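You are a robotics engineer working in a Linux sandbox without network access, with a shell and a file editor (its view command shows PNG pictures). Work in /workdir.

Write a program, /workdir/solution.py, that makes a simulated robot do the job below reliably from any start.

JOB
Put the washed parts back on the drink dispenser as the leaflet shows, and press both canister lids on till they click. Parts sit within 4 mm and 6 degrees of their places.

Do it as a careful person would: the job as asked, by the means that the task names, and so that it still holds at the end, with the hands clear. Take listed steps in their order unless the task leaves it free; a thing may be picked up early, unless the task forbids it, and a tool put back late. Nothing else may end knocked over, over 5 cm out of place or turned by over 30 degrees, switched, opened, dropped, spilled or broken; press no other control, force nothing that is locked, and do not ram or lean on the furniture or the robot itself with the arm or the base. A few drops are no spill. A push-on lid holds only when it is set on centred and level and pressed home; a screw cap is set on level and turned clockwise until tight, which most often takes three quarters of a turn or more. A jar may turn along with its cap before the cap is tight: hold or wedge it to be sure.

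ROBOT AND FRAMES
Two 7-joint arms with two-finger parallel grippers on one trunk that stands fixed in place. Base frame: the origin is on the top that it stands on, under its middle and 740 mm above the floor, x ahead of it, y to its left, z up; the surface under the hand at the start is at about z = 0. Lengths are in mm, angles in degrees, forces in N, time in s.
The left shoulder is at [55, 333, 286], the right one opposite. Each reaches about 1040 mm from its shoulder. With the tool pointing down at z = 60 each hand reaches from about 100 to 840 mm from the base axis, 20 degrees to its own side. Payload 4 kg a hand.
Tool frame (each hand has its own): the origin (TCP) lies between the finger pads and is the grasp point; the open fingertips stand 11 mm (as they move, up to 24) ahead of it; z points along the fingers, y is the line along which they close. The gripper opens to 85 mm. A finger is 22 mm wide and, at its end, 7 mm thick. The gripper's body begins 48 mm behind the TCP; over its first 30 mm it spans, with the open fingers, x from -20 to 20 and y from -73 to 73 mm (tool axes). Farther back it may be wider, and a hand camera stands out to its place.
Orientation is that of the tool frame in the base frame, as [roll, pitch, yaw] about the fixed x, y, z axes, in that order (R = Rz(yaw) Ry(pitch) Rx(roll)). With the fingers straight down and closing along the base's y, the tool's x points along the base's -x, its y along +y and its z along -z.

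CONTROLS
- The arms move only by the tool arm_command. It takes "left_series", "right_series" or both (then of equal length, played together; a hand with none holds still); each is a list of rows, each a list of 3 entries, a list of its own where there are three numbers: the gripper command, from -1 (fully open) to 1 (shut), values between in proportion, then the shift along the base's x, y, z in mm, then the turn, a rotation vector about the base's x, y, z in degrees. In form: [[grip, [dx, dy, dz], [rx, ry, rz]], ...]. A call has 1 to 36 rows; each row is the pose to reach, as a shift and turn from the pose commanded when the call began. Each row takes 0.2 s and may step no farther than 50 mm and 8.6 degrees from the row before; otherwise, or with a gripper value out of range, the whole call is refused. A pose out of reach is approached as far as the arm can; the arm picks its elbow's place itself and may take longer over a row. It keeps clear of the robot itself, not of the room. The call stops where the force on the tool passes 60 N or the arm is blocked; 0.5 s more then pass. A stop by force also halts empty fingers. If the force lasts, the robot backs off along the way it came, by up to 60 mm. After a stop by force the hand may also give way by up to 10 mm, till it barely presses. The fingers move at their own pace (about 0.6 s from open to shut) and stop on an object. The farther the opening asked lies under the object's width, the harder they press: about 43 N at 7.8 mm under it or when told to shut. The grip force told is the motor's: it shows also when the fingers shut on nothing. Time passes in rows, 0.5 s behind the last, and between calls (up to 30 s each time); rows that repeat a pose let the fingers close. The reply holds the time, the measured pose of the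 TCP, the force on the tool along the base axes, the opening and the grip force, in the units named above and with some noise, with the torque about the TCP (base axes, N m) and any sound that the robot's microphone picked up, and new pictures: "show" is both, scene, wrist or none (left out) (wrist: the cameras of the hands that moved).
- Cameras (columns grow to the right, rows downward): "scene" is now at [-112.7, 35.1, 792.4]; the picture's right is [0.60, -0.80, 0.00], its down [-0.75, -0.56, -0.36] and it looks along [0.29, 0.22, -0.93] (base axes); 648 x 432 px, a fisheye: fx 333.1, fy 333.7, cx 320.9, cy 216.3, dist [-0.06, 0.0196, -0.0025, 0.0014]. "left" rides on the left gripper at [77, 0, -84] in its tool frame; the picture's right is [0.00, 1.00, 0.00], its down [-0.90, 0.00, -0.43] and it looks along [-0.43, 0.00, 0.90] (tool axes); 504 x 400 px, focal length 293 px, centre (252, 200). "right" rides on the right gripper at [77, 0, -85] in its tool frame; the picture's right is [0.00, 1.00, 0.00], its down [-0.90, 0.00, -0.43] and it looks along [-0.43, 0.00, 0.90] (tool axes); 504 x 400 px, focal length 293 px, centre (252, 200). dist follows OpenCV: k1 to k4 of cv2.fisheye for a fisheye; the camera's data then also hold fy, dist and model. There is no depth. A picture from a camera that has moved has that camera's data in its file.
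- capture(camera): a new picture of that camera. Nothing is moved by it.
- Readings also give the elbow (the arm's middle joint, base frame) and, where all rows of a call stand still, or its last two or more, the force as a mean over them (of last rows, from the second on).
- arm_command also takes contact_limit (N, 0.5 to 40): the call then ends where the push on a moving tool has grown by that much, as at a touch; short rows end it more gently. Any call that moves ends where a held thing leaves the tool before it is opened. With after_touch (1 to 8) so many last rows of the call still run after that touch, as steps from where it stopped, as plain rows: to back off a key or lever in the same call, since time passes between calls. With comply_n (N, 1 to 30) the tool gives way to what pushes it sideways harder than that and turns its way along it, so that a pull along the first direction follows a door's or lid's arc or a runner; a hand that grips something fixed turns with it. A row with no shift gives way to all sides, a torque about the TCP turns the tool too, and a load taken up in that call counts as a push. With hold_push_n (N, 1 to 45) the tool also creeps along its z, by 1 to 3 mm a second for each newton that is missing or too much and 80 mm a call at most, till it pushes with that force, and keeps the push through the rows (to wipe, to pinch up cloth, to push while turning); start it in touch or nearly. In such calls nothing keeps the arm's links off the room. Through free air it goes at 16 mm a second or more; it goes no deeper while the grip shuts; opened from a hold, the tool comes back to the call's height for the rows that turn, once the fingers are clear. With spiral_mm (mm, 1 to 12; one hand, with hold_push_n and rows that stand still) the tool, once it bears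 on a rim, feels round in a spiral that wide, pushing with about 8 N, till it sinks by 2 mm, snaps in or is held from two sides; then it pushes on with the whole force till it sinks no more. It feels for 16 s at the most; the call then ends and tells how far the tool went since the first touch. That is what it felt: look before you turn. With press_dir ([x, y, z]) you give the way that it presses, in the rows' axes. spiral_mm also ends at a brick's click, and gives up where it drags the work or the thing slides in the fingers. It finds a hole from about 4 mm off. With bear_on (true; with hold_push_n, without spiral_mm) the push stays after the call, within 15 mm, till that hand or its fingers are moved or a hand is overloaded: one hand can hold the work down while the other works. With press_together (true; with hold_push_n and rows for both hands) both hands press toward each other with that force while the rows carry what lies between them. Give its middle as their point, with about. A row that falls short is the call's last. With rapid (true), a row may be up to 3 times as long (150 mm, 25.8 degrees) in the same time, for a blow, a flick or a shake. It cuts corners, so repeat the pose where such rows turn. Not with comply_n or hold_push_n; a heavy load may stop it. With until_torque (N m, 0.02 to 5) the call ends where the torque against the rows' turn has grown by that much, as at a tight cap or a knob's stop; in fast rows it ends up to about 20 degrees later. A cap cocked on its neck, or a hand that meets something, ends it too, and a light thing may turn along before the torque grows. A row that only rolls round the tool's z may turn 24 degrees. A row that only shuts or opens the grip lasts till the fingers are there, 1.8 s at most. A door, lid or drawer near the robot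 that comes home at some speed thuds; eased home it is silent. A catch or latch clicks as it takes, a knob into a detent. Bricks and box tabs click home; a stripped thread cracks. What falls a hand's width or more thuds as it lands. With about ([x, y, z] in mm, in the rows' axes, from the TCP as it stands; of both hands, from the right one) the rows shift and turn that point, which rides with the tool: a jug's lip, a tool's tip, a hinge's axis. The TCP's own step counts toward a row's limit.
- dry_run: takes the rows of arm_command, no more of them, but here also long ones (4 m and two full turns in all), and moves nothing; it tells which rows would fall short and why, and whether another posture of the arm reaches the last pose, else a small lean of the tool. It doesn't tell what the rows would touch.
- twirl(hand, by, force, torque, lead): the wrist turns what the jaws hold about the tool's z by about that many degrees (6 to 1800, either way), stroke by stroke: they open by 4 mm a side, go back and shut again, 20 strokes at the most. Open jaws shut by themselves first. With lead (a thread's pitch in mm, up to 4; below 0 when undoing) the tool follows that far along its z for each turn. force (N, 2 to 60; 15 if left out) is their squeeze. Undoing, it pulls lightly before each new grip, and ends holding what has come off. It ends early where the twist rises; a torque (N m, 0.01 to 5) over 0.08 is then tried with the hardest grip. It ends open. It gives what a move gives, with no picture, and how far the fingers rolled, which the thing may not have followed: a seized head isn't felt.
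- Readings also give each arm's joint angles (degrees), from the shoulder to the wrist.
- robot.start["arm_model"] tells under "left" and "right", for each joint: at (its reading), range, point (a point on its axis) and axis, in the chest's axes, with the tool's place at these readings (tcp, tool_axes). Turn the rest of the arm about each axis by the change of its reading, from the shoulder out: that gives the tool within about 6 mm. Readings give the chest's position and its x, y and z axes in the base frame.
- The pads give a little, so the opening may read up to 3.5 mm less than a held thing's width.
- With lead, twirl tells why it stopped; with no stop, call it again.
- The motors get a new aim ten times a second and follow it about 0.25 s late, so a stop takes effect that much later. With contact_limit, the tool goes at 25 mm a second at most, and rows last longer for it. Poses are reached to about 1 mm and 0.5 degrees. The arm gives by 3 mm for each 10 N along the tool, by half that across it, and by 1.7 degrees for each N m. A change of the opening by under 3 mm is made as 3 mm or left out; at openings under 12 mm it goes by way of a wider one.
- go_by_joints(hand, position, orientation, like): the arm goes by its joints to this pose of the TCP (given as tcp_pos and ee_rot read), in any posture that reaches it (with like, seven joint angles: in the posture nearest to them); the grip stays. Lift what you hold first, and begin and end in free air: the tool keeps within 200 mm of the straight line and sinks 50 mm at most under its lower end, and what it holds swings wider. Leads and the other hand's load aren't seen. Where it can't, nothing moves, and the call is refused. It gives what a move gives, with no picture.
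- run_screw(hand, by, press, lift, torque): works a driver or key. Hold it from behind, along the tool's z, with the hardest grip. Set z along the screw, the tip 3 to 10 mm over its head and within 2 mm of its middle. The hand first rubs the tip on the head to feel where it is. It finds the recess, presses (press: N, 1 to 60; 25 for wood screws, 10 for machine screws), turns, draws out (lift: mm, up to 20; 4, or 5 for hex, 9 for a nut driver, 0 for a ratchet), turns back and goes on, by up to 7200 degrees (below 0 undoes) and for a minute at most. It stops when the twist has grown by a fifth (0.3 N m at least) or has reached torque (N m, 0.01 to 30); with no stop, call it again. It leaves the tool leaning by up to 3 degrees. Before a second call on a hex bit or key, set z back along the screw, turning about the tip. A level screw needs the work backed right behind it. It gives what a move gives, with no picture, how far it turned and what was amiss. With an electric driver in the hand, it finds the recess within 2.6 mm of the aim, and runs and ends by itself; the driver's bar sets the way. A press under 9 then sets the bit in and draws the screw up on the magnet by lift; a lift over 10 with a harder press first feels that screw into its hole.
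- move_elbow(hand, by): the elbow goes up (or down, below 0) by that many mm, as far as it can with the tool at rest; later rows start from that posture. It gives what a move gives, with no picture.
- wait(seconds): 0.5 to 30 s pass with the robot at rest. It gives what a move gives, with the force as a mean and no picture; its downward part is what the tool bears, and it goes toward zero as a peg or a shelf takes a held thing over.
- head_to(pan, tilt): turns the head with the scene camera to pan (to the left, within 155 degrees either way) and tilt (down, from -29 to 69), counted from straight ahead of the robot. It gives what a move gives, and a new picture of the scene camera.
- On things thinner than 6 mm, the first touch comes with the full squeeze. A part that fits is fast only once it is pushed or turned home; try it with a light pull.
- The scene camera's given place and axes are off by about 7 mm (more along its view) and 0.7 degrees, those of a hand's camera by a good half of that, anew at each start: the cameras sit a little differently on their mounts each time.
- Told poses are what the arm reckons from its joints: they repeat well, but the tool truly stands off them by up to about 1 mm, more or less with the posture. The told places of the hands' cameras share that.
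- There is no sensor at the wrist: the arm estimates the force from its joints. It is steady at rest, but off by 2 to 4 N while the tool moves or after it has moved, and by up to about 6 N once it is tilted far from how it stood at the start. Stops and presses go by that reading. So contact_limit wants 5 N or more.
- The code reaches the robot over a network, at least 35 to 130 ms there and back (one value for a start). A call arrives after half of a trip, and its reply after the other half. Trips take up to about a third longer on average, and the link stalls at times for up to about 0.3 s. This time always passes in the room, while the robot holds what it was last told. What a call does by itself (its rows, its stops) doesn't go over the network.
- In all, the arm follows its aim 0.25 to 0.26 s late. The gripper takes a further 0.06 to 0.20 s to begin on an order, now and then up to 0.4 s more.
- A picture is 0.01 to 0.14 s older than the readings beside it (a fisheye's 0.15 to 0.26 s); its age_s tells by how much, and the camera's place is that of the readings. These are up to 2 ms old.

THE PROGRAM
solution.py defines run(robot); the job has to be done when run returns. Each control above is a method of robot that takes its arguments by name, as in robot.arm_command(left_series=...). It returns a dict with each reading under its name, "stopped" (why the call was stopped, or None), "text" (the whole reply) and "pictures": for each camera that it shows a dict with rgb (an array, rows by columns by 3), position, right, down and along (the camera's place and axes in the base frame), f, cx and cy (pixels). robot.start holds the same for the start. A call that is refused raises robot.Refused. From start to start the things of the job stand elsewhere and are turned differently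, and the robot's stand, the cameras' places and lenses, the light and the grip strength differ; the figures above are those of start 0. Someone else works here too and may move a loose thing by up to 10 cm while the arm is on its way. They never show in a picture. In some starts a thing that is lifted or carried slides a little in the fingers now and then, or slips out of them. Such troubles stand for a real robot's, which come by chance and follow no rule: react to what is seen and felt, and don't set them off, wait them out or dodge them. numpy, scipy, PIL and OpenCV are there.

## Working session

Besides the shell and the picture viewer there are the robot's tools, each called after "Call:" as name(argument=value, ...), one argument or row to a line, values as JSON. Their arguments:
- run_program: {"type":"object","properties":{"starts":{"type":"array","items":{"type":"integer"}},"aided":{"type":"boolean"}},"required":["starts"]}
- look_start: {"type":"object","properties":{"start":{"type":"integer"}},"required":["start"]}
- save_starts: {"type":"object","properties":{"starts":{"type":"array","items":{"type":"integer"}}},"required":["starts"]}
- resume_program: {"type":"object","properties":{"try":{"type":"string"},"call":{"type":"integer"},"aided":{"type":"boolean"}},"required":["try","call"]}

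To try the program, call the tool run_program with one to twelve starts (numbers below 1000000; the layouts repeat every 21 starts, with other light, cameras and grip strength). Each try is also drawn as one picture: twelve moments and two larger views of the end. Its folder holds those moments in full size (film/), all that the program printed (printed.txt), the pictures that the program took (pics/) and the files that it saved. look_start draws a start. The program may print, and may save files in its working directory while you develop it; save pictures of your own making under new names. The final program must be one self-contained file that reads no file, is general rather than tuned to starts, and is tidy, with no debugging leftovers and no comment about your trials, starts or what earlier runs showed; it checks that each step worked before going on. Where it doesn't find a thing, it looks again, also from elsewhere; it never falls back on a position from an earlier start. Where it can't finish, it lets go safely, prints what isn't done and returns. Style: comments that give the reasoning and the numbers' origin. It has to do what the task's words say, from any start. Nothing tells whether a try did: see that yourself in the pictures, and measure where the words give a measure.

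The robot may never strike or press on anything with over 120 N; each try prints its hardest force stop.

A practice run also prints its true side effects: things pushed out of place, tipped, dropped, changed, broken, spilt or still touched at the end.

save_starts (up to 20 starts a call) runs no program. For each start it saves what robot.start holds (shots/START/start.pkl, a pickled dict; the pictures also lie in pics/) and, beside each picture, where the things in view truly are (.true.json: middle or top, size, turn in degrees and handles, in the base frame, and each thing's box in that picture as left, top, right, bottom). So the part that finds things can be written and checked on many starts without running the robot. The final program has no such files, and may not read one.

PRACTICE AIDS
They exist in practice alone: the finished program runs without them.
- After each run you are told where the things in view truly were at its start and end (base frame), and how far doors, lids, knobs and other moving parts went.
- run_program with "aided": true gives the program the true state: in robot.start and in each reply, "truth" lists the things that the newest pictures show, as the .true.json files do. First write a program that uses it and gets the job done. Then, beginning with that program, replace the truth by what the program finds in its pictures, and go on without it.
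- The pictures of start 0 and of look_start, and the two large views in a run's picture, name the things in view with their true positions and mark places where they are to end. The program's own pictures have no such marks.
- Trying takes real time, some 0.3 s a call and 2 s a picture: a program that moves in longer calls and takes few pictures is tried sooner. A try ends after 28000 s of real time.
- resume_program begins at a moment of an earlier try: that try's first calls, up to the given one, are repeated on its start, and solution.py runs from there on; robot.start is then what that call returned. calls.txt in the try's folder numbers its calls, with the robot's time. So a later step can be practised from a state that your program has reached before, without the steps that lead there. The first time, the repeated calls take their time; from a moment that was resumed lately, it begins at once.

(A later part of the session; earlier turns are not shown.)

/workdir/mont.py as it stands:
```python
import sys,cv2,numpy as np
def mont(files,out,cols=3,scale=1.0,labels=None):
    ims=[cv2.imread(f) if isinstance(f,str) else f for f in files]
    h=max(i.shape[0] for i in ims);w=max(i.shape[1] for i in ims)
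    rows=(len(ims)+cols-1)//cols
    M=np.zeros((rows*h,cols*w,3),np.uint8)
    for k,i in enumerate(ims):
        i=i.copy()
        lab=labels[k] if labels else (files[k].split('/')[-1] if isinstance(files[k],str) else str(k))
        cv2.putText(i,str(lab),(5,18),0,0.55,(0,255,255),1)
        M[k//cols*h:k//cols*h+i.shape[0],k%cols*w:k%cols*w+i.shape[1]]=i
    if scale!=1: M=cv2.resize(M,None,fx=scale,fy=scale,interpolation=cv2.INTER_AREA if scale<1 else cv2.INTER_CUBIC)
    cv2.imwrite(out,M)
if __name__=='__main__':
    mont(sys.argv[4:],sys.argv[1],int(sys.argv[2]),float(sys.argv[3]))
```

```bash
cd /workdir; cat src/e_plan.py src/f_body.py
```

```text
# ---------------------------------------------------------------------------------- planning

# The room round the dispenser, in its frame: the wall on its left, the window behind it, and the
# counter on its right, which belongs to other work and is not examined, so the hands stay above it.
WALL_X, WINDOW_Y, OTHER_WORK_X, OTHER_WORK_Z = -640, 495, 720, 270
SWIVELS = np.array([0, -25, 25, -50, 50, -80, 80])
LEVERS = np.array([12, 12, 8, 9, 5, 5, 2.5])  # mm that a degree of each joint moves the hand, at most
FAR = 40.0  # gaps wider than this need not be known exactly

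# Gaps to keep: to things, to the robot itself, and above the counter. Slow straight moves may pass
# closely (the robot's own guard stops at 7 by these balls); joint moves stray, and pass over parts
# that may have been moved unseen (up to 90 tall).
CLOSE, WIDE, GATE = np.array([2, 7, 3]), np.array([15, 17, 100]), np.array([20, 21, 108])

Way = namedtuple("Way", "cost tools joints")  # a straight-line path, from a working pose out to free air
Plan = namedtuple("Plan", "cost hand thing grasp take put")


class Hand:
    """One arm: its kinematics, its latest readings, the opening asked of it, and what it holds."""

    def __init__(self, start, side):
        self.side, self.arm, self.mount = side, Arm(start, side), Mount()
        self.opening, self.load, self.grasped, self.other = OPEN, None, 0, None
        self.read(start)
        self.sight = inv(self.tool) @ told_pose(start["pictures"][side])  # the camera in the tool frame

    def read(self, reply):
        self.q = np.array(reply[f"{self.side}_joint angles"])
        R = Rotation.from_euler("xyz", reply[f"{self.side}_ee_rot"], degrees=True).as_matrix()
        self.tool = pose(R, reply[f"{self.side}_tcp_pos"])
        self.width = float(np.clip(reply[f"{self.side}_gripper_width"], 0, OPEN))
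        self.force = np.array(reply[f"{self.side}_wrist_force"])

    def balls(self, q=None, widths=None):
        """Centres and radii of the links and the hand, for one posture or many."""
        tool, links = self.arm.forward(self.q if q is None else q)
        hand = np.unique(np.concatenate([hand_balls(w) for w in widths or [self.width]]), axis=0)
        return np.concatenate([links, apply(tool, hand[:, :3])], -2), np.r_[Arm.LINK_RADII, hand[:, 3]]

    def body(self):
        return np.r_[self.arm.column, np.c_[self.balls()]]


def sweep(a, b, step):
    """Postures on the straight joint move from a to b, so that the hand moves by `step` mm at most."""
    return np.linspace(a, b, int(np.abs(b - a) @ LEVERS / step) + 2)


def ball_gaps(centres, radii, balls):
    """For each posture, the least gap between its balls and a fixed set."""
    gaps = np.full(centres.shape[:2], FAR)
    for group in np.array_split(balls, len(balls) // 12 + 1):
        low, high = group[:, :3].min(0), group[:, :3].max(0)
        near = (np.abs(centres - (low + high) / 2) < (high - low) / 2 + group[:, 3].max() + 100).all(-1)
        apart = norm(centres[near][:, None] - group[:, :3], axis=-1) - group[:, 3]
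        gaps[near] = np.minimum(gaps[near], apart.min(1) - np.broadcast_to(radii, near.shape)[near])
    return gaps.min(1)


class Room:
    """The things known so far, and the search for postures and paths that keep clear of them."""

    def __init__(self):
        self.things, self.dispenser = [], None
        self.floor = 175  # till the counter has been looked over, paths also clear the 265 mm leaflet

    def distance(self, points, radii, without=None):
        """Gap from each ball to the nearest wall or thing."""
        radii = np.broadcast_to(radii, points.shape[:-1])
        gaps = np.full(radii.shape, FAR)
        if self.dispenser:
            x, y, z = np.moveaxis(apply(inv(self.dispenser.T), points), -1, 0)
            walls = np.minimum(x - WALL_X, WINDOW_Y - y)
            other_work = corner_distance(np.maximum(OTHER_WORK_X - x, -100 - y), z - OTHER_WORK_Z)
            gaps = np.minimum(gaps, np.minimum(walls, other_work) - radii)
        low = points[..., 2] - radii < 280 + FAR  # nothing on the counter is taller
        points, radii, least = points[low], radii[low], gaps[low]
        for thing in self.things:
            if thing is not without:
                local = apply(inv(thing.T), points)
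                near = (np.abs(local - thing.shape.middle) - thing.shape.half).max(1) - radii < least
                if near.any():
                    least[near] = np.minimum(least[near], thing.shape.distance(local[near]) - radii[near])
        gaps[low] = least
        return gaps

    def gaps(self, hand, q, widths, load=None, without=None, whole=False):
        """For each posture: the gaps to things, to the robot itself, and to the counter.

        Of the other arm only the fixed column counts unless `whole`, as it can be moved.
        """
        centres, radii = hand.balls(q, widths)
        upper_arm = centres[:, :10]
        if load is not None:
            carried = apply(hand.arm.forward(q)[0] @ load.T, load.shape.hull)
            centres, radii = np.concatenate([centres, carried], 1), np.r_[radii, np.zeros(carried.shape[1])]
        things = self.distance(centres, radii, without).min(1)
        other = hand.other.body() if whole else hand.other.arm.column
        robot = np.minimum(ball_gaps(centres, radii, np.r_[HEAD_POST, other]),
                           ball_gaps(centres[:, 17:], radii[17:], hand.arm.column))
        own = norm(centres[:, 17:, None] - upper_arm[:, None, [0, 1, 3, 5]], axis=-1).min(-1) - radii[17:] - 52
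        return np.c_[things, np.minimum(robot, own.min(1)), (centres[..., 2] - radii)[:, 10:].min(1) - self.floor]

    def postures(self, hand, tools, widths, without=None, margins=CLOSE):
        """For each tool pose and swivel: the joint angles, and a cost that is infinite where they won't do."""
        q = hand.arm.inverse(tools[..., None, :, :], SWIVELS)
        spare = hand.arm.spare(q)
        cost = np.full(spare.shape, np.inf)
        for k in range(len(SWIVELS)):  # wider swivels only where narrower ones left something to wish for
            todo = (spare[..., k] > 0.5) & (cost.min(-1) > 5 + abs(SWIVELS[k]) / 5)
            if todo.any():
                room = self.gaps(hand, q[..., k, :][todo], widths, None, without) - margins
                squeeze = np.maximum(10 - room[:, :2], 0).sum(1) + np.maximum(12 - spare[..., k][todo], 0)
                cost[..., k][todo] = np.where(room.min(1) >= 0, abs(SWIVELS[k]) / 5 + 1.5 * squeeze, np.inf)
        return q, cost

    def way_out(self, hand, q, widths, load=None, rise=0, without=None):
        """A path of small straight steps from a posture to free air, the first `rise` mm straight up."""
        ring = rot(2, np.arange(0, 360, 30))[..., 0]
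        headings = np.r_[[[0, 0, 1]], ring * 0.25 + [0, 0, 0.97], ring * 0.7 + [0, 0, 0.7], ring]
        tools, joints = [hand.arm.forward(q)[0]], [q]
        room = self.gaps(hand, q[None], widths, load, without)[0]
        while (room < GATE).any():
            risen = tools[-1][2, 3] - tools[0][2, 3]
            steps = headings[:1] * min(12, rise - risen) if risen < rise - 0.1 else headings * 12
            nexts = shifted(tools[-1], steps)
            q = hand.arm.inverse(nexts, joints[0][2])
            ok = (hand.arm.spare(q) > min(2, hand.arm.spare(joints[0]) - 0.1)) & (np.abs(q - joints[-1]).max(1) < 15)
            if len(tools) > 34 or not ok.any():
                return None
            nexts, q, steps = nexts[ok], q[ok], steps[ok]
            empty, laden = (self.gaps(hand, q, widths, carried, without) for carried in (None, load))
            upward = steps[:, 2] == norm(steps, axis=1)  # a part may slide up along what it sat in
            allowed = (empty >= np.minimum(CLOSE, room)).all(1) & (upward | (laden >= CLOSE + [4, 0, 0]).all(1))
            worth = np.minimum(laden - GATE, 0) @ [1, 1, 0] * 0.5 * (room[2] > GATE[2] - 30) + steps[:, 2] + upward
            if not allowed.any():
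                return None
            best = np.argmax(np.where(allowed, worth, -np.inf))
            tools.append(nexts[best])
            joints.append(q[best])
            room = laden[best]
        return Way(len(tools) / 2, tools, joints)

    def best_way(self, hand, q, cost, widths, load, rise, without=None):
        """The cheapest of a grasp's postures from which there is a way out, or None."""
        for index in np.argsort(cost, axis=None)[:4]:
            index = np.unravel_index(index, cost.shape)
            way = np.isfinite(cost[index]) and self.way_out(hand, q[index], widths, load, rise, without)
            if way:
                return way._replace(cost=way.cost + cost[index])
        return None

    def waypoints(self, hand, heights=(240, 340, 440)):
        """Postures with the fingers down, all round the arm's column."""
        radius, bearing, z = (a.ravel() for a in np.meshgrid([270, 390, 520], np.arange(-168, 169, 21), heights))
        outward = rot(2, bearing)
        q = hand.arm.inverse(pose(outward @ DOWN, outward[..., 0] * radius[:, None] + hand.arm.shoulder * [1, 1, 0]
                                  + z[:, None] * [0, 0, 1]), 0)
        q[:, 6] = hand.q[6]
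        return q[hand.arm.spare(q) > 0]

    def route(self, hand, goal, whole):
        """Postures that lead to a goal by straight joint moves, or None (a lazily checked road map)."""
        def gaps(q):
            return self.gaps(hand, q, [hand.width], hand.load, whole=whole)

        margins = np.minimum(WIDE, gaps(np.array([hand.q, goal])).min(0) - 1)

        def free(a, b):
            q = sweep(a, b, 30)
            return all((gaps(part) >= margins).all() for part in (q[2::5], q) if len(part))

        if free(hand.q, goal):
            return goal[None]
        nodes = self.waypoints(hand)
        nodes = np.r_[nodes, np.c_[nodes[:, :6], np.full(len(nodes), goal[6])]]
        nodes = np.r_[[hand.q, goal], nodes[(gaps(nodes) >= GATE).all(1)]]
        lengths = norm((nodes[:, None] - nodes) * LEVERS, axis=-1) + 80
        lengths[0, 1] = lengths[1, 0] = 0  # zero stands for no road
        checked = set()
        for _ in range(400):
            before = dijkstra(lengths, indices=1, return_predecessors=True)[1]
            if before[0] < 0:
                break
            path = [0]
            while path[-1] != 1:
                path.append(before[path[-1]])
            for a, b in zip(path, path[1:]):
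                if (a, b) not in checked and not free(nodes[a], nodes[b]):
                    lengths[a, b] = lengths[b, a] = 0
                    break
                checked.add((a, b))
            else:
                return nodes[path[1:]]
        return None

    def free_places(self, kind, toward):
        """Poses for a part on the open counter, well within an arm's reach; those nearest a point come first."""
        grid = itertools.product(range(-500, 551, 50), range(-250, 251, 50), np.arange(0, 360 / len(kind.turns), 45))
        x, y, yaw = np.array(list(grid)).T
        places = self.dispenser.T @ at(x, y, 0, yaw)
        feet = norm(places[:, None, :3, 3] - [(0, 0, 0), (60, 330, 0), (60, -330, 0)], axis=2).min(1)
        places = places[(self.distance(apply(places, kind.shape.hull), 0).min(1) > 20) & (feet > 190) & (feet < 640)]
        return places[np.argsort(norm(places[:, :3, 3] - toward, axis=1))]

    def way_to(self, hand, goal, rise):
        """The best way for a hand to bring its load to a goal, or None."""
        q, cost = self.postures(hand, goal @ hand.load.kind.turns @ inv(hand.load.T), parting(hand.grasped))
        cost += np.nan_to_num(np.abs(q[..., 6] - hand.q[6])) / 60
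        return self.best_way(hand, q, cost, parting(hand.grasped), hand.load, rise)

    def transfer(self, hand, thing, goal, rise):
        """The best plan by which this hand takes a thing to a goal, or None."""
        kind = thing.kind
        holds = np.array([grasp.tool for grasp in kind.takes])
        ends = [T @ kind.turns @ holds[:, None] for T in (goal, thing.T)]
        q = np.zeros((2, len(holds), len(kind.turns), len(SWIVELS), 7))
        cost = np.full(q.shape[:-1], np.inf)
        for width in {grasp.width for grasp in kind.takes}:
            todo = np.array([grasp.width == width for grasp in kind.takes])
            for end, widths in enumerate((parting(width), reaching(width))):
                if todo.any():
                    q[end, todo], cost[end, todo] = self.postures(hand, ends[end][todo], widths, thing)
                    todo &= np.isfinite(cost[end]).any((1, 2))
        cost += np.nan_to_num(np.abs(q[..., 6] - hand.q[6])) / 60  # rather not roll the wrist far
        totals = cost.min((2, 3)).sum(0) + [grasp.cost for grasp in kind.takes]
        lift = 30 if thing.T[2, 3] < 5 else kind.stages[0]  # it may have to be taken out of its seat again
        for i in np.argsort(totals)[:10]:
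            if np.isfinite(totals[i]):
                grasp = kind.takes[i]
                load = Thing(kind, inv(grasp.tool))
                put = self.best_way(hand, q[0, i], cost[0, i], parting(grasp.width), load, rise, thing)
                take = put and self.best_way(hand, q[1, i], cost[1, i], reaching(grasp.width), load, lift, thing)
                if take:
                    return Plan(grasp.cost + put.cost + take.cost, hand, thing, grasp, take, put)
        return None


# ---------------------------------------------------------------------------------- moving

class Body:
    """Moves the arms along planned paths, takes pictures, and keeps the hands' readings up to date."""

    def __init__(self, robot):
        self.robot, self.room, self.head = robot, Room(), Mount()
        self.hands = [Hand(robot.start, side) for side in ("left", "right")]
        self.hands[0].other, self.hands[1].other = self.hands[::-1]
        self.clicks, self.last_seen = 0, None  # last_seen: where to begin looking for a lost part

    def order(self, control, **arguments):
        reply = getattr(self.robot, control)(**arguments)
        for hand in self.hands:
            hand.read(reply)
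        self.clicks += bool(re.search(r"heard:.*(snap|click)", reply["text"]))
        for hand in self.hands:
            if hand.load and hand.width < 0.6 * hand.grasped:  # the jaws have shut on nothing
                name, self.last_seen = hand.load.kind.name, (hand.tool @ hand.load.T)[:3, 3]
                hand.load = None
                raise Trouble(f"the {name} slipped out")
        return reply

    def view(self, picture, hand=None):
        """A picture of a hand's camera or the head's; all but that hand itself is masked generously."""
        far = np.concatenate([HEAD_POST] + [other.body() for other in self.hands if other is not hand])
        far[:, 3] = 1.1 * far[:, 3] + 3
        if hand is None:
            return View(picture, self.head, far)
        own = hand.body()
        own[own[:, 3] > 40, 3] += 6
        fingers = pads(hand.width, told_pose(picture) @ inv(hand.sight))
        return View(picture, hand.mount, np.r_[far, own], [fingers])

    def look(self, hand):
        return self.view(self.robot.capture(camera=hand.side)["pictures"][hand.side], hand)

    def rows(self, hand, tools, **options):
        """One call with a row for each tool pose. A stop resets the commanded pose, so rows start from the measured."""
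        grip = float(1 - 2 * hand.opening / OPEN)
        series = [[grip, six[:3].tolist(), six[3:].tolist()] for six in (difference(hand.tool, T) for T in tools)]
        return self.order("arm_command", show="none", **{f"{hand.side}_series": series}, **options)

    def glide(self, hand, tools, step=14, **options):
        """Straight moves through tool poses, `step` mm or 5 degrees a row; gives the reason of a stop, or None."""
        poses = []
        for a, b in zip([hand.tool, *tools], tools):
            six = difference(a, b)
            count = int(max(norm(six[:3]) / step, norm(six[3:]) / 5)) + 1
            for part in nudge(six * np.arange(1, count + 1)[:, None] / count):
                poses.append(pose(part[:3, :3] @ a[:3, :3], a[:3, 3] + part[:3, 3]))
        for first in range(0, len(poses), 36):
            stopped = self.rows(hand, poses[first:first + 36], **options)["stopped"]
            if stopped:
                return stopped
        return None

    def grip(self, hand, opening):
        if opening != hand.opening:
            hand.opening = opening
            self.rows(hand, [hand.tool] * 4)

    def back_out(self, hand, tools):
        """Leaves along a way from wherever on it the hand has stopped."""
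        nearest = np.argmin(norm(tools[:, :3, 3] - hand.tool[:3, 3], axis=1))
        self.glide(hand, tools[min(nearest + 1, len(tools) - 1):])

    def rise(self, hand):
        """Brings the hand out into free air, if it is not there."""
        if (self.room.gaps(hand, hand.q[None], [hand.width], hand.load) < WIDE).any():
            way = self.room.way_out(hand, hand.q, [hand.width], hand.load)
            self.glide(hand, way.tools[1:] if way else [shifted(hand.tool, (0, 0, 60))], contact_limit=15)

    def follow(self, hand, path):
        """Joint moves through postures, in pieces short enough for the robot to keep to their line."""
        for goal in path:
            count = int(np.abs(goal - hand.q)[:6].max() / 45) + 1
            for q in np.linspace(hand.q, goal, count + 1)[1:]:
                T = hand.arm.forward(q)[0]
                angles = Rotation.from_matrix(T[:3, :3]).as_euler("xyz", degrees=True)
                try:
                    stopped = self.order("go_by_joints", hand=hand.side, position=T[:3, 3].tolist(),
                                         orientation=angles.tolist(), like=q.tolist())["stopped"]
                except self.robot.Refused:  # close to the other arm, only rows are taken
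                    stopped = self.glide(hand, hand.arm.forward(sweep(hand.q, q, 40)[1:])[0], step=45)
                if stopped:
                    raise Trouble(f"the {hand.side} arm was {stopped}")

    def make_way(self, hand, postures):
        """Moves the other arm aside if it stands near any of this arm's coming postures."""
        other = hand.other
        centres, radii = hand.balls(postures, [OPEN])
        fine = np.c_[centres.reshape(-1, 3), np.tile(radii, len(postures))]
        coarse = fine[fine[:, 3] > 20] + [0, 0, 0, 20]  # the large balls, grown to cover the small ones
        if hand.load:
            coarse = np.r_[coarse, np.c_[hand.arm.forward(postures)[0][:, :3, 3], np.full(len(postures), 120)]]

        def gaps(q):
            """Its shoulder cannot leave, but it can turn its narrow side; so there a fifth of the gap will do."""
            centres, radii = other.balls(q)
            return np.minimum(ball_gaps(centres[:, 5:], radii[5:], coarse),
                              5 * ball_gaps(centres[:, :5], radii[:5], fine) - 20)

        if gaps(other.q[None])[0] > 25:
            return
        self.rise(other)
        spots = self.room.waypoints(other)
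        spots = spots[spots[:, 0] * np.sign(other.arm.shoulder[1]) < 50]  # not past the head's post
        spots = spots[(self.room.gaps(other, spots, [other.width], other.load, whole=True) >= GATE).all(1)]
        for spot in spots[np.argsort(np.abs(spots - other.q) @ LEVERS - 500 * gaps(spots))][:8]:
            path = self.room.route(other, spot, whole=True)
            if path is not None:
                return self.follow(other, path)
        raise Trouble(f"the {other.side} arm finds no place aside")

    def travel(self, hand, goal, then=()):
        """Goes to a posture in free air, with the other arm clear of the way there and of the postures `then`."""
        self.rise(hand)
        path = self.room.route(hand, goal, whole=False)
        if path is None:
            raise Trouble(f"the {hand.side} arm finds no way")
        self.make_way(hand, np.concatenate([sweep(a, b, 90) for a, b in zip([hand.q, *path], path)]
                                           + [[q] for q in then[::3]]))
        self.follow(hand, path)
```

```bash
cd /workdir; cat src/g_find.py src/h_job.py
```

```text
# ---------------------------------------------------------------------------------- finding things

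ON_COUNTER = [4, 4, 0, 0, 0, 3]  # the freedom of a thing that stands on the counter


class Scout:
    """Finds the dispenser, the leaflet and the parts, and learns how the cameras sit."""

    MOUNT_FREEDOM = [2, 2, 2, 0.4, 0.4, 0.4]

    def __init__(self, body):
        self.body, self.room = body, body.room
        pictures = body.robot.start["pictures"]
        self.views = [body.view(pictures[hand.side], hand) for hand in body.hands]
        self.scenes = [body.view(pictures["scene"])]
        self.pad_sights = [self.sight_pads(hand, pictures[hand.side]) for hand in body.hands]

    def sight_pads(self, hand, picture):
        """The pads' place is known exactly, so their picture shows how the hand's camera is shifted."""
        thing, view = pads(hand.width, hand.tool), View(picture, hand.mount, np.zeros((0, 4)))
        points, tangents, _ = view.edges(thing)
        _, normals, scale = view.trace(thing.T, points, tangents)
        shifts = np.array(list(itertools.product(np.arange(-12.0, 13), repeat=3)))
        pixels = view.lens(apply(inv(view.told) @ thing.T, points) - shifts[:, None])
        scores = (sample(blur(view.lines, 1.5), pixels) * doubled(normals) * scale[:, None]).sum((1, 2))
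        hand.mount.T = at(*shifts[scores.argmax()])
        fit([(thing, view)], {hand.mount: self.MOUNT_FREEDOM}, [3, 2, 2, 1.5, 1.5, 1])
        return thing, view

    def dispenser_in(self, view):
        """The best fit of the dispenser round the largest red patch, with its worth."""
        red, green, blue = np.moveaxis(view.colour, -1, 0)
        reddish = (red - green > 0.3) & (np.abs(green - blue) < (red - green) / 2)
        ticks = np.arange(-1100.0, 1101, 20)
        grid = np.stack(np.meshgrid(ticks, ticks, [120], indexing="ij"), -1)[:, :, 0]
        patch = cv2.blur(sample(reddish.astype(np.float32), view.project(grid)) * view.shows(grid), (9, 9))
        found = [(0, None)]
        if patch.max() > 0.2:
            centre = grid[np.unravel_index(patch.argmax(), patch.shape)][:2]
            for _, T in candidates(view, DISPENSER.shape, np.eye(4), np.arange(0, 360, 6), centre, 140, 5, 3):
                thing = Thing(DISPENSER, T)
                fit([(thing, view)], {thing: [10, 10, 6, 1, 1, 4]}, [4, 3, 3, 2, 2, 1.5])
                support, share = view.support(thing)
                found.append(((support > 0.4) * support * np.sqrt(share), thing))
        return max(found, key=lambda item: item[0])

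    def turn_head(self, pan, tilt):
        reply = self.body.order("head_to", pan=float(np.clip(pan, -150, 150)), tilt=float(np.clip(tilt, 30, 68)))
        self.scenes.append(self.body.view(reply["pictures"]["scene"]))
        return self.scenes[-1]

    def swing_arms(self):
        """Turns each arm outward, high above the counter, as it may be hiding something."""
        for hand in self.body.hands:
            spots = self.room.waypoints(hand, [440])
            spots = spots[(self.room.gaps(hand, spots, [OPEN], whole=True) >= GATE).all(1)]
            wish = hand.q - [np.sign(hand.arm.shoulder[1]) * 35, 0, 0, 0, 0, 0, 0]
            self.body.travel(hand, spots[np.argmin(np.abs(spots - wish) @ LEVERS)])

    def find_dispenser(self):
        views = self.views + self.scenes
        for pan in (60, 0, -60, None):
            worth, thing = max(map(self.dispenser_in, views), key=lambda item: item[0])
            if worth > 0.2:
                thing.T = at(*thing.T[:2, 3], 0, yaw_of(thing.T))
                self.room.dispenser, self.room.things, thing.seat = thing, [thing], np.eye(4)
                return
            if pan is not None:
                self.swing_arms()
                views = [self.turn_head(pan, 55)] + [self.body.look(hand) for hand in self.body.hands]
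        raise Trouble("the dispenser is not to be seen")

    def leaflet_in(self, view):
        """The best fit of a sheet that faces the front and is full of print, with its worth."""
        D, found = self.room.dispenser, [(0, None)]
        sheet = np.array(list(itertools.product(range(-190, 191, 10), range(-130, 131, 10), [0])))
        for centre in apply(D.T, np.array([(x, 330, 0) for x in (-300, 0, 300, 600)])):
            for _, T in candidates(view, LEAFLET.shape, EASEL, yaw_of(D.T) + np.arange(-30, 31, 3), centre[:2], 160, 8, 3):
                thing = Thing(LEAFLET, T)
                fit([(thing, view)], {thing: [10, 6, 10, 1, 3, 3]}, [4, 3, 3, 2, 2, 1.5], [D])
                support, share = view.support(thing, [D])
                face = apply(thing.T, sheet)
                face = face[view.shows(face)]
                if share > 0.6 and len(face) and not thing.overlaps(D):
                    found.append((support * norm(sample(view.lines, view.project(face)[None]), axis=2).mean(), thing))
        return max(found, key=lambda item: item[0])

    def find_leaflet(self):
        """The leaflet's easel is only an obstacle; the head camera shows it whole unless an arm is in front."""
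        x, y, _ = apply(self.room.dispenser.T, np.array([150, 250, 0]))[0] - HEAD_POST[-1, :3]
        for turn in range(5):
            view = self.turn_head(np.degrees(np.arctan2(y, x)), 50) if turn else self.scenes[0]
            if view.support(self.room.dispenser)[1] > 0.3:
                fit([(self.room.dispenser, view)], {view.mount: [5, 5, 8, 0.6, 0.6, 0.6]}, [4, 3, 3, 2, 2, 1.5])
            worth, thing = self.leaflet_in(view)
            if worth > 0.08:
                sights = [(thing, view) for view in [view] + self.views if view.support(thing)[1] > 0.2]
                fit(sights, {thing: [10, 6, 10, 1, 2, 2]}, [6, 4, 4, 3, 2, 2], self.room.things)
                self.room.things.append(thing)
                return
            if turn:
                self.swing_arms()

    def sightings(self, view, kinds, centres, reach, known):
        """Parts that the picture bears out on the counter round some centres, each with its worth."""
        found = []
        for kind, centre in itertools.product(kinds, centres):
            for score, T in candidates(view, kind.shape, np.eye(4), kind.yaws, centre[:2], reach, 3, 3):
                thing = Thing(kind, T)
                if score > 0.12 and view.support(thing, known)[1] > 0.55 and view.has_colour(thing, known):
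                    fit([(thing, view)], {thing: ON_COUNTER}, [3, 2, 1.5, 1], known)
                    support, share = view.support(thing, known)
                    if support > kind.least and not any(map(thing.overlaps, known)):
                        found.append(((support - kind.least) * share ** 2 * len(kind.shape.points) ** 0.5, thing))
        return found

    def missing(self, things):
        """The kinds of which `things` has too few, once for each part."""
        kinds = [kind for kind, _ in STEPS]
        for thing in things:
            if thing.kind in kinds:
                kinds.remove(thing.kind)
        return kinds

    def outlooks(self, spots):
        """Postures to look down from, each with its hand and the spots that it should show."""
        found = []
        for hand, view in zip(self.body.hands, self.views):
            q = np.repeat(self.room.waypoints(hand, (315, 390)), 5, 0)
            q[:, 6] = np.resize([-144, -72, 0, 72, 144], len(q))
            q = q[(self.room.gaps(hand, q, [OPEN]) >= GATE).all(1)]
            for posture, camera in zip(q, hand.arm.forward(q)[0] @ hand.sight):
                local = apply(inv(camera), spots)  # the fingers fill the picture's lower corners
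                shown = (np.abs(view.lens(local) - view.centre + [0, 30]) < view.centre - [35, 65]).all(1)
                found.append((hand, posture, shown & self.plain_from(camera[:3, 3], spots)))
        return found

    def plain_from(self, eye, spots):
        """Which spots are near enough to an eye for small parts to show, and not behind the dispenser."""
        into = inv(self.room.dispenser.T)
        behind = DISPENSER.shape.hides(apply(into, spots), apply(into, eye)[0], 15)
        return (norm(spots - eye, axis=1) < 600) & ~behind

    def survey(self, views=(), near=None):
        """Looks over the counter till no part is missing: all of it, or from a place `near` outward."""
        D, known = self.room.dispenser, list(self.room.things)
        spots = np.array(list(itertools.product(range(-580, 661, 40), range(-300, 341, 40), [10])), float)
        spots = apply(D.T, spots[DISPENSER.shape.distance(spots) > 30])
        feet = np.array([(0, 0, 0)] + [hand.arm.shoulder for hand in self.body.hands])
        spots = spots[norm((spots[:, None] - feet)[..., :2], axis=2).min(1) > 90]
        tiles = apply(D.T, np.array(list(itertools.product(range(-500, 601, 180), range(-250, 301, 180), [10]))))
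        want = np.ones(len(spots)) if near is None else 0.02 + np.exp(-norm(spots - near, axis=1) / 80)
        unseen, outlooks, sightings, views = np.full(len(spots), near is None), self.outlooks(spots), [], list(views)
        for turn in range(30):
            if turn == len(views):
                worth = [want[shown].sum() / (5000 + np.abs(q - hand.q) @ LEVERS) for hand, q, shown in outlooks]
                hand, q, shown = outlooks.pop(int(np.argmax(worth)))
                want[shown] *= 0.5
                self.body.travel(hand, q)
                self.body.grip(hand, OPEN)
                views.append(self.body.look(hand))
            view = views[turn]
            shown = view.shows(spots, 20) & self.plain_from(view.eye, spots)
            want[shown] *= 0.2
            unseen[shown] = False
            centres = [tile for tile in tiles if (norm(spots[shown] - tile, axis=1) < 150).any()]
            sightings += self.sightings(view, dict.fromkeys(self.missing(known)), centres, 96, known)
            things = list(known)
            for _, thing in sorted(sightings, key=lambda item: -item[0]):
                if thing.kind in self.missing(things) and not any(map(thing.overlaps, things)):
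                    things.append(thing)
            if not self.missing(things) and unseen.mean() < 0.06:
                break
        self.room.things = things
        return views

    def calibrate(self):
        """Fits the hand cameras' mounts and all things together, to every picture taken so far."""
        things = self.room.things
        sights = [(thing, view) for thing in things for view in self.views
                  if np.prod(view.support(thing, things)) > 0.4 * thing.kind.least]
        freedom = {thing: ON_COUNTER for thing in things}
        freedom.update({hand.mount: self.MOUNT_FREEDOM for hand in self.body.hands})
        fit(sights + self.pad_sights, freedom, [4, 3, 3, 2, 2, 1.5, 1.5, 1, 1], things)

    def find_all(self):
        self.find_dispenser()
        self.views = self.survey(self.views)
        self.calibrate()
        self.find_leaflet()
        self.room.floor = 0

    def refresh(self, view, wanted):
        """Measures the loose parts in a close picture anew, and tells whether the wanted one is in sight."""
        things, seen = self.room.things, False
        for thing in things:
            if thing.kind.takes and thing.seat is None and (thing is wanted or view.support(thing, things)[1] > 0.7):
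                others = [other for other in things if other is not thing]
                trial = Thing(thing.kind, thing.T)
                fit([(trial, view)], {trial: ON_COUNTER}, [6, 4, 3, 2, 1.5, 1.5], others)
                found = [trial] if view.support(trial, others)[0] > thing.kind.least else []
                if not found or thing is wanted:  # it may have been moved by a hand's width
                    found += [new for _, new in self.sightings(view, [thing.kind], [thing.T[:, 3]], 110, others)]
                if found:
                    thing.T = max(found, key=lambda new: view.support(new, others)[0]).T
                    seen |= thing is wanted
        return seen


# ---------------------------------------------------------------------------------- the job

TOUCH = 8  # N: a stop at this push is clear of the arm's 2 to 4 N of force error, and harms nothing
PRESS = 36  # N: push fits go home under 6 to 30 N

# How a part may slide between the jaws (tool frame), and how it may sit amiss in its seat (its own frame).
SLIDES = nudge([(x, 0, z, 0, 0, 0) for x in range(-12, 13, 2) for z in range(-8, 17, 2)])
PIVOTS = nudge([(x, 0, z, 0, turn, 0) for x in range(-12, 13, 2) for z in range(-8, 17, 2) for turn in range(-30, 31, 3)])
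PERCHES = nudge([(x, y, z, a, b, 0) for x in range(-6, 7, 3) for y in range(-6, 7, 3) for z in range(3, 19, 3)
                 for a in range(-12, 13, 4) for b in range(-12, 13, 4)])


PECKS = [(0, 0), (0, 0), (1.5, 0), (-1.5, 0), (0, 1.5), (0, -1.5), (1.5, 1.5), (-1.5, -1.5), (1.5, -1.5), (-1.5, 1.5)]


def nearest_turn(kind, goal, T):
    """Of the poses in which a part looks as it does at `goal`, the one nearest to pose T."""
    return min(goal @ kind.turns, key=lambda turned: norm(difference(T, turned)[3:]))


def near(A, B, shift, turn):
    off = difference(A, B)
    return norm(off[:3]) < shift and norm(off[3:]) < turn


class Job:
    """Takes the leaflet's steps one by one."""

    def __init__(self, robot):
        self.body = Body(robot)
        self.room, self.scout = self.body.room, Scout(self.body)

    def plan(self, things, goal, rise=30):
        plans = [self.room.transfer(hand, thing, goal, rise) for thing in things for hand in self.body.hands]
        return min(filter(None, plans), key=lambda plan: plan.cost, default=None)

    def take(self, plan):
        """Picks the part up and brings it out into free air."""
        body, hand, thing, grasp, way = self.body, plan.hand, plan.thing, plan.grasp, plan.take
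        planned = thing.T
        body.travel(hand, way.joints[-1], way.joints)
        body.grip(hand, reaching(grasp.width)[1])
        if thing.T[2, 3] < 5 and not self.scout.refresh(body.look(hand), thing):
            self.room.things.remove(thing)
            body.last_seen = planned[:3, 3]
            raise Trouble(f"the {thing.kind.name} is not where it was")
        found = nearest_turn(thing.kind, thing.T, planned)
        if not near(planned, found, 5, 5):
            raise Trouble(f"the {thing.kind.name} has been moved")
        tools = found @ inv(planned) @ np.array(way.tools)
        if body.glide(hand, tools[::-1], contact_limit=TOUCH):
            body.back_out(hand, tools)
            raise Trouble(f"the hand touched something on its way to the {thing.kind.name}")
        body.grip(hand, 0)
        if not max(grasp.width - 4, 0.8) < hand.width < grasp.width + 3:
            body.grip(hand, reaching(grasp.width)[1])
            body.back_out(hand, tools)
            raise Trouble(f"the fingers did not close on the {thing.kind.name}")
        self.room.things.remove(thing)
        hand.load, hand.grasped = Thing(thing.kind, inv(hand.tool) @ tools[0] @ inv(grasp.tool)), hand.width
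        stopped = body.glide(hand, tools[1:])
        if stopped:
            raise Trouble(f"lifting the {thing.kind.name} {stopped}")

    def measure(self, hand, beneath=()):
        """One picture shows the held part and what it goes on, so that errors of the camera cancel."""
        view, load = self.body.look(hand), hand.load
        tool = view.told @ inv(hand.sight)
        part = Thing(load.kind, tool @ load.T)
        things = self.room.things + [part]
        closing = load.T[1, :3] ** 2  # the jaws fix all but sliding between them and pivoting about their line
        held, slid, pivoted = ([*(shift - (shift - 0.3) * closing), *(pivot * closing + 0.05)]
                               for shift, pivot in ((0.3, 0), (2, 0), (2, 2)))
        support, _ = locate(view, part, things, held, [(tool @ SLIDES @ load.T, slid, 0.02),
                                                       (tool @ PIVOTS @ load.T, pivoted, 0.1)])
        load.T = inv(tool) @ part.T
        fit([(thing, view) for thing in beneath], {thing: [1, 1, 0, 0, 0, 0.3] for thing in beneath},
            [5, 3, 2, 2, 1.5, 1.5], things)
        return support

    def lower(self, hand, way, goal, beneath, stages):
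        """Brings the load down a way, measuring it again at some heights; tells whether it arrived."""
        body, start = self.body, hand.load.T

        def aim(height=0):
            return shifted(nearest_turn(hand.load.kind, goal(), way.tools[0] @ start) @ inv(hand.load.T), (0, 0, height))

        def aligned(height):
            for _ in range(3):
                self.measure(hand, beneath)
                if not near(aim(), way.tools[0], 8, 5):  # the way was not planned for this
                    return False
                if near(hand.tool, aim(height), 0.7, 0.5):
                    break
                body.glide(hand, [aim(height)] * 2, contact_limit=TOUCH)
            return True

        self.measure(hand, beneath)
        if not near(aim(), way.tools[0], 8, 5):
            return False
        path = [T for T in aim() @ inv(way.tools[0]) @ np.array(way.tools[::-1]) if T[2, 3] > aim(stages[0])[2, 3]]
        for height in stages:
            if body.glide(hand, path + [aim(height)], contact_limit=TOUCH) or not aligned(height):
                return False
            path = []
        # Where the part lands on a rim, it is lifted and tried again a little to each side.
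        for x, y in PECKS:
            aside = goal()[:3, :3] @ (x, y, 0)
            if x or y:
                body.glide(hand, [shifted(hand.tool, (0, 0, 4)), shifted(aim(hand.tool[2, 3] + 4 - aim()[2, 3]), aside)])
            body.glide(hand, [shifted(aim(-3), aside)], step=3, contact_limit=TOUCH)
            self.measure(hand, beneath)
            print(hand.load.kind.name, "peck", x, y, "short", difference(aim(), hand.tool))
            if not near(aim(), way.tools[0], 8, 5):
                return False
            if hand.tool[2, 3] - aim()[2, 3] < 2.5:
                return True
        return False

    def deliver(self, hand, way, goal, beneath=(), stages=(20,)):
        """Sets the load down at a goal and lets go. If it shifts in the jaws, the way there is planned anew."""
        body, kind = self.body, hand.load.kind
        for _ in range(3):
            body.travel(hand, way.joints[-1], way.joints)
            if self.lower(hand, way, goal, beneath, stages):
                thing, hand.load = Thing(kind, hand.tool @ hand.load.T), None
                self.room.things.append(thing)
                body.grip(hand, parting(hand.grasped)[1])
                body.glide(hand, hand.tool @ inv(way.tools[0]) @ np.array(way.tools[1:]))
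                return thing
            body.back_out(hand, np.array(way.tools))
            way = self.room.way_to(hand, goal(), stages[0])
            if way is None:
                break
        raise Trouble(f"the {kind.name} could not be set down")

    def set_aside(self, hand):
        """Frees a hand by setting its load down on the counter."""
        for place in self.room.free_places(hand.load.kind, hand.tool[:3, 3])[:200]:
            way = self.room.way_to(hand, place, 30)
            if way:
                self.deliver(hand, way, lambda: place).T = place
                return
        raise Trouble(f"there is no place for the {hand.load.kind.name}")

    def relay(self, thing, goal):
        """Moves a part that no single grasp brings to its goal to a place from which one does."""
        kind, found = thing.kind, []
        self.room.things.remove(thing)
        for place in self.room.free_places(kind, (thing.T[:3, 3] + goal[:3, 3]) / 2):
            second = self.plan([Thing(kind, place)], goal, kind.stages[0])
            first = second and self.plan([thing], place)
            if first:
                found.append((first.cost + second.cost, first, place))
                if len(found) == 6:
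                    break
        self.room.things.append(thing)
        if not found:
            raise Trouble(f"no grasp takes the {kind.name} to its place")
        _, plan, place = min(found, key=lambda item: item[0])
        self.take(plan)
        self.deliver(plan.hand, plan.put, lambda: place).T = place

    def fit_in(self, plan, seat):
        """Takes a part to its seat, which is measured on what the part rests on."""
        kind = plan.thing.kind
        beneath = [self.room.dispenser]
        beneath += [thing for thing in self.room.things if thing.kind in RESTS_ON.get(kind, ())
                    and thing.seat is not None and abs(thing.seat[0, 3] - seat[0, 3]) < 50]
        base = beneath[-1]
        self.take(plan)
        thing = self.deliver(plan.hand, plan.put, lambda: base.T @ inv(base.seat) @ seat, beneath, kind.stages)
        self.inspect(plan.hand, thing, seat)
        if kind is LID:
            self.press(plan.hand, thing)
        thing.seat = seat

    def inspect(self, hand, thing, seat):
        """Looks whether a part that was let go has sunk into its seat."""
        view, D, kind = self.body.look(hand), self.room.dispenser, thing.kind
        yaw = yaw_of(D.T if len(kind.turns) > 4 else nearest_turn(kind, thing.T, D.T))
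        thing.T = at(*thing.T[:2, 3], seat[2, 3], yaw)
        support, amiss = locate(view, thing, self.room.things, [2, 2, 0, 0, 0, 2],
                                [(thing.T @ PERCHES, [2, 2, 2, 2, 2, 2], 0.1)])
        print("   sits", difference(seat, inv(D.T) @ thing.T), round(support, 2), amiss)
        if not near(D.T @ seat, thing.T, 5, 5):
            raise Trouble(f"the {kind.name} does not sit in its place")

    def press(self, hand, lid):
        """Presses the lid's middle with the shut fingertips till it clicks."""
        body, R, clicks = self.body, hand.tool[:3, :3], self.body.clicks
        gate = hand.tool
        body.grip(hand, 0)
        corner = R @ [11 * -np.sign(R[2, 0]) * (abs(R[2, 0]) > 0.1), 0, fingertip(0)]  # the lowest, if it leans
        touch = pose(R, apply(lid.T, np.array([0, 0, 19]))[0] - corner)
        body.glide(hand, [shifted(touch, (0, 0, 15)), shifted(touch, (0, 0, 4))], contact_limit=TOUCH)
        # The arm gives by 3 mm for each 10 N; 1 mm rows keep the push from overshooting.
        body.glide(hand, [shifted(touch, (0, 0, -15))], step=1, contact_limit=PRESS)
        print("pressed", hand.force, body.clicks - clicks)
        body.glide(hand, [shifted(touch, (0, 0, 15)), gate])
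        if body.clicks == clicks:
            raise Trouble("the lid did not click")

    def step(self, kind, seat):
        """One step of the leaflet. After any trouble, it goes on from what is then known."""
        for _ in range(10):
            try:
                for hand in self.body.hands:
                    if hand.load:
                        self.set_aside(hand)
                things = [thing for thing in self.room.things if thing.kind is kind and thing.seat is None]
                if not things:
                    self.scout.survey(near=self.body.last_seen)
                    if kind in self.scout.missing(self.room.things):
                        return False
                    continue
                things = [thing for thing in things if thing.T[2, 3] > 5] or things  # one that sits amiss comes first
                goal = self.room.dispenser.T @ seat
                plan = self.plan(things, goal, kind.stages[0])
                if plan:
                    self.fit_in(plan, seat)
                    return True
                self.relay(min(things, key=lambda thing: norm(thing.T[:3, 3] - goal[:3, 3])), goal)
            except Trouble as trouble:
                print(trouble)
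        return False


def run(robot):
    job = Job(robot)
    job.scout.find_all()
    for number, (kind, seat) in enumerate(STEPS):
        if not job.step(kind, seat):
            print("Not done:", ", ".join(kind.name for kind, _ in STEPS[number:]))
            return
```

```bash
cd /workdir; cat src/z_dev.py dev.py /tmp/t15.py /tmp/pv.py; ls runs; nproc; free -g
```

```text
import pickle, time, os
np.set_printoptions(precision=1, suppress=True, linewidth=200)
LOG = open('log.txt', 'w')
def log(*a): LOG.write(' '.join(map(str, a)).replace('np.float64', '').replace('array', '').replace('([', '[').replace('])', ']') + '\n'); LOG.flush()
class Spy:
    def __init__(s, robot):
        s._r = robot; s.start = robot.start; s.Refused = robot.Refused; s.n = 0; s.truth = robot.start.get('truth'); s.t0 = time.time()
    def __getattr__(s, name):
        def call(**k):
            short = {a: (f'{len(v)} rows to {v[-1][0]:.2f} {np.array(v[-1][1])} {np.array(v[-1][2])}' if a.endswith('series') else np.array(v) if isinstance(v, list) else v) for a, v in k.items() if a != 'show'}
            try: r = getattr(s._r, name)(**k)
            except s.Refused as e:
                log('  REFUSED', name, short, e); raise
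            s.n += 1
            h = k.get('hand') or ('left' if 'left_series' in k else 'right' if 'right_series' in k else None)
            log(f'  #{s.n} {time.time()-s.t0:.0f}s t={r.get("time")}', name, *[f'{a}={v}' for a, v in short.items()], *(['->', np.array(r[h + '_tcp_pos']), 'q', np.array(r[h + '_joint angles']).round(), 'w', r[h + '_gripper_width'], 'F', np.array(r[h + '_wrist_force'])] if h else []), r.get('stopped') or '', *re.findall('heard:.*', r['text']))
            if r.get('pictures'): s.truth = r.get('truth')
            s.last = r
            return r
        return call
_view = Body.view
NV = [0]
def view(self, picture, hand=None):
    v = _view(self, picture, hand); v.n = NV[0]; NV[0] += 1
    side = [hand.side if hand else 'scene']
    pickle.dump(dict(picture=picture, side=side[0], mount=v.mount.T, balls=v.balls, fingers=hand and (hand.width, v.fingers[0].T), truth=self.robot.truth, things=[(t.kind.name, t.T, t.seat) for t in self.room.things],
                     hands=[(h.side, h.q, h.tool, h.width, h.load and (h.load.kind.name, h.load.T)) for h in self.hands]), open(f'v{v.n:03d}.pkl', 'wb'))
    log('  view', v.n, side[0], v.eye)
    return v
Body.view = view
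_print = print
def print(*a, **k):
    if 'file' in k: return _print(*a, **k)
    log('>>', *a)
def true_pose(t):
    T = at(*t['centre'][:2], t.get('foot_top_z', [0])[0], t['yaw'])
    return T @ at(0, 27) if t['name'] in ('cocoa canister', 'malt canister') else T
def versus(robot, thing, T=None):
    T = thing.T if T is None else T
    c = [t for t in robot.truth or [] if t['name'].endswith(thing.kind.name)]
    if not c: return None
    t = min(c, key=lambda t: norm(true_pose(t)[:3, 3] - T[:3, 3]))
    return difference(nearest_turn(thing.kind, true_pose(t), T), T)[[0, 1, 2, 5]], t['tilt']
def wrap(cls, name, after):
    f = getattr(cls, name)
    def g(self, *a, **k):
        t0 = time.time(); r = f(self, *a, **k); after(self, r, time.time() - t0, *a); return r
    setattr(cls, name, g)
wrap(Scout, 'leaflet_in', lambda s, r, dt, *a: log('leaflet', r[0], r[1] and r[1].T[:3, 3]))
wrap(Scout, 'sightings', lambda s, r, dt, *a: log(f'sightings {dt:.1f}s', [(t.kind.name.split()[-1], round(float(w), 1), t.T[:2, 3].round().tolist()) for w, t in r]))
wrap(Scout, 'find_all', lambda s, r, dt: log('FOUND', *[f'\n   {t.kind.name} {t.T[:3, 3]} {yaw_of(t.T):.1f}' for t in s.room.things], *[difference(np.eye(4), h.mount.T).round(2).tolist() for h in s.body.hands]))
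wrap(Scout, 'refresh', lambda s, r, dt, v, t: log(f'refresh {dt:.1f}s', r, t.kind.name, t.T[:3, 3], np.array(v.support(t, s.room.things)).round(2).tolist(), versus(s.body.robot, t)))
wrap(Job, 'plan', lambda s, r, dt, *a: r and log(f'PLAN {dt:.1f}s', r and (r.hand.side, r.thing.kind.name, round(float(r.cost)), r.grasp.tool[:3, 3], r.grasp.tool[:3, 2].round(2).tolist(), r.take.joints[0], r.put.joints[0])))
wrap(Job, 'measure', lambda s, r, dt, h, b=(): log(f'measure {dt:.1f}s sup {r:.2f} in hand', inv(h.load.T)[:3, 3], Rotation.from_matrix(h.load.T[:3, :3]).as_euler('zxy', degrees=True), 'err', versus(s.body.robot, h.load, h.tool @ h.load.T), *[(t.kind.name.split()[-1], (versus(s.body.robot, t) or [0])[0]) for t in b]))
_run = run
def run(robot):
    pickle.dump(robot.start, open('start.pkl', 'wb'))
    _run(Spy(robot))
import sys,re,pickle,json,glob,time,os
exec(''.join(open(f).read() for f in sorted(glob.glob('/workdir/src/[a-y]_*.py'))))
from mont import mont
np.set_printoptions(precision=1,suppress=True,linewidth=200)
def bright(rgb,g=0.7):
    a=rgb[...,::-1].astype(float); return np.clip((a/np.percentile(a,99.5))**g*255,0,255).astype(np.uint8)
def draw(view,rgb,things,z=2,others=(),cols=None):
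    im=cv2.resize(bright(rgb),None,fx=z,fy=z,interpolation=cv2.INTER_CUBIC)
    for k,t in enumerate(things):
        P,_,_=view.edges(t,others)
        for u in (view.project(apply(t.T,P))+.5)*z-.5:
            cv2.circle(im,(int(u[0]*16),int(u[1]*16)),10,cols[k] if cols else (0,255,0),-1,cv2.LINE_AA,4)
    return im
def balls_of(r,arms):
    B=[HEAD_POST]
    for s,a in arms.items():
        T,C=a.forward(np.array(r[s+'_joint angles'])); H=hand_balls(r[s+'_gripper_width'])
        B+=[a.column,np.c_[C,a.LINK_RADII],np.c_[apply(T,H[:,:3]),H[:,3]]]
    return np.concatenate(B)
KINDS={k.name:k for k in (PAN,GRID,BRIDGE,FUNNEL,HOOD,ROTOR,COCOA,MALT,LID,LEAFLET)}; KINDS['drink dispenser']=DISPENSER
def true_thing(t):
    k=KINDS.get(t['name'])
    if k is None: return None
    T=at(*t['centre'][:2],t['foot_top_z'][0] if 'foot_top_z' in t else 0,t['yaw'])
    if k in (COCOA,MALT): T=T@at(0,27)
    if k is LEAFLET: T=T@EASEL
    return Thing(k,T)
LAY=pickle.load(open('/workdir/layouts.pkl','rb'))
def layout(n):
    out=[]
    for t in map(true_thing,LAY[n%21]):
        if t and not any(u.kind is t.kind and norm(u.T[:3,3]-t.T[:3,3])<20 for u in out): out.append(t)
    return out
KINDS['dispenser']=DISPENSER
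def load_view(run,n):
    d=pickle.load(open(glob.glob(f'/workdir/runs/{run}*/v{n:03d}.pkl')[0],'rb')); m=Mount(); m.T=d['mount']
    v=View(d['picture'],m,d['balls'],[pads(*d['fingers'])] if d.get('fingers') else []); v.side=d['side']; v.rgb=d['picture']['rgb']; v.truth=d['truth']; v.things=[]
    for name,T,seat in d['things']: t=Thing(KINDS[name],T); t.seat=seat; v.things.append(t)
    v.held=None
    for side,q,tool,w,load in d['hands']:
        if side==d['side']:
            v.tool=tool; v.q=q; v.width=w
            if load: v.held=Thing(KINDS[load[0]],tool@load[1])
    return v
def load_state(run,n):
    """A Body-like state from a saved view."""
    f=glob.glob(f'/workdir/runs/{run}*/v{n:03d}.pkl')[0]; d=pickle.load(open(f,'rb')); st=pickle.load(open(os.path.dirname(f)+'/start.pkl','rb'))
    b=Body(type('R',(),dict(start=st))); b.room.floor=0
    for name,T,seat in d['things']: t=Thing(KINDS[name],T); t.seat=seat; b.room.things.append(t)
    b.room.dispenser=b.room.things[0]
    for h,(side,q,tool,w,load) in zip(b.hands,d['hands']):
        h.q,h.tool,h.width=q,tool,w
        if load: h.load=Thing(KINDS[load[0]],load[1]); h.grasped=w
    return b
__import__('sys').path.insert(0,'/workdir')
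from dev import *
np.set_printoptions(precision=2)
for run in ('017_start2','017_start12'):
  for side in ('left','right'):
    for n in list(range(0,24))+[30,40,50,60]:
        v=load_view(run,n)
        if v.side==side:
            S=inv(v.tool)@v.told; print(run,side,n,S[:3,3],Rotation.from_matrix(S[:3,:3]).as_euler('xyz',degrees=True),v.q.round())
__import__('sys').path.insert(0,'/workdir')
from dev import *
ims=[]; idx=eval(sys.argv[2]); z=4
for n in idx:
    v=load_view(sys.argv[1],n); f=v.fingers[0]; v.fingers=[]; v.balls=np.zeros((0,4))
    a=draw(v,v.rgb,[f],z,[],[(255,0,255)])
    w=v.width
    cs=[(v.project(apply(f.T,np.array([0,s*(w/2+3),fingertip(w)-14])))[0]*z).astype(int) for s in (-1,1)]
    crops=[]
    for c in cs:
        x0=np.clip(c[0]-140,0,a.shape[1]-280); y0=np.clip(c[1]-300,0,a.shape[0]-620); crops.append(a[y0:y0+620,x0:x0+280])
    ims.append(np.hstack(crops))
mont(ims,'v/a.png',int(sys.argv[3]),float(sys.argv[4]),list(idx))
002_start1
004_start0
005_start0
006_start1
007_start2
008_start2
009_start2
010_start0
010_start1
011_start0
012_start0
013_start0
014_start0
015_start10
016_start2
017_start12
017_start2
2
               total        used        free      shared  buff/cache   available
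Mem:               3           0           3           0           0           3
Swap:              0           0           0
```

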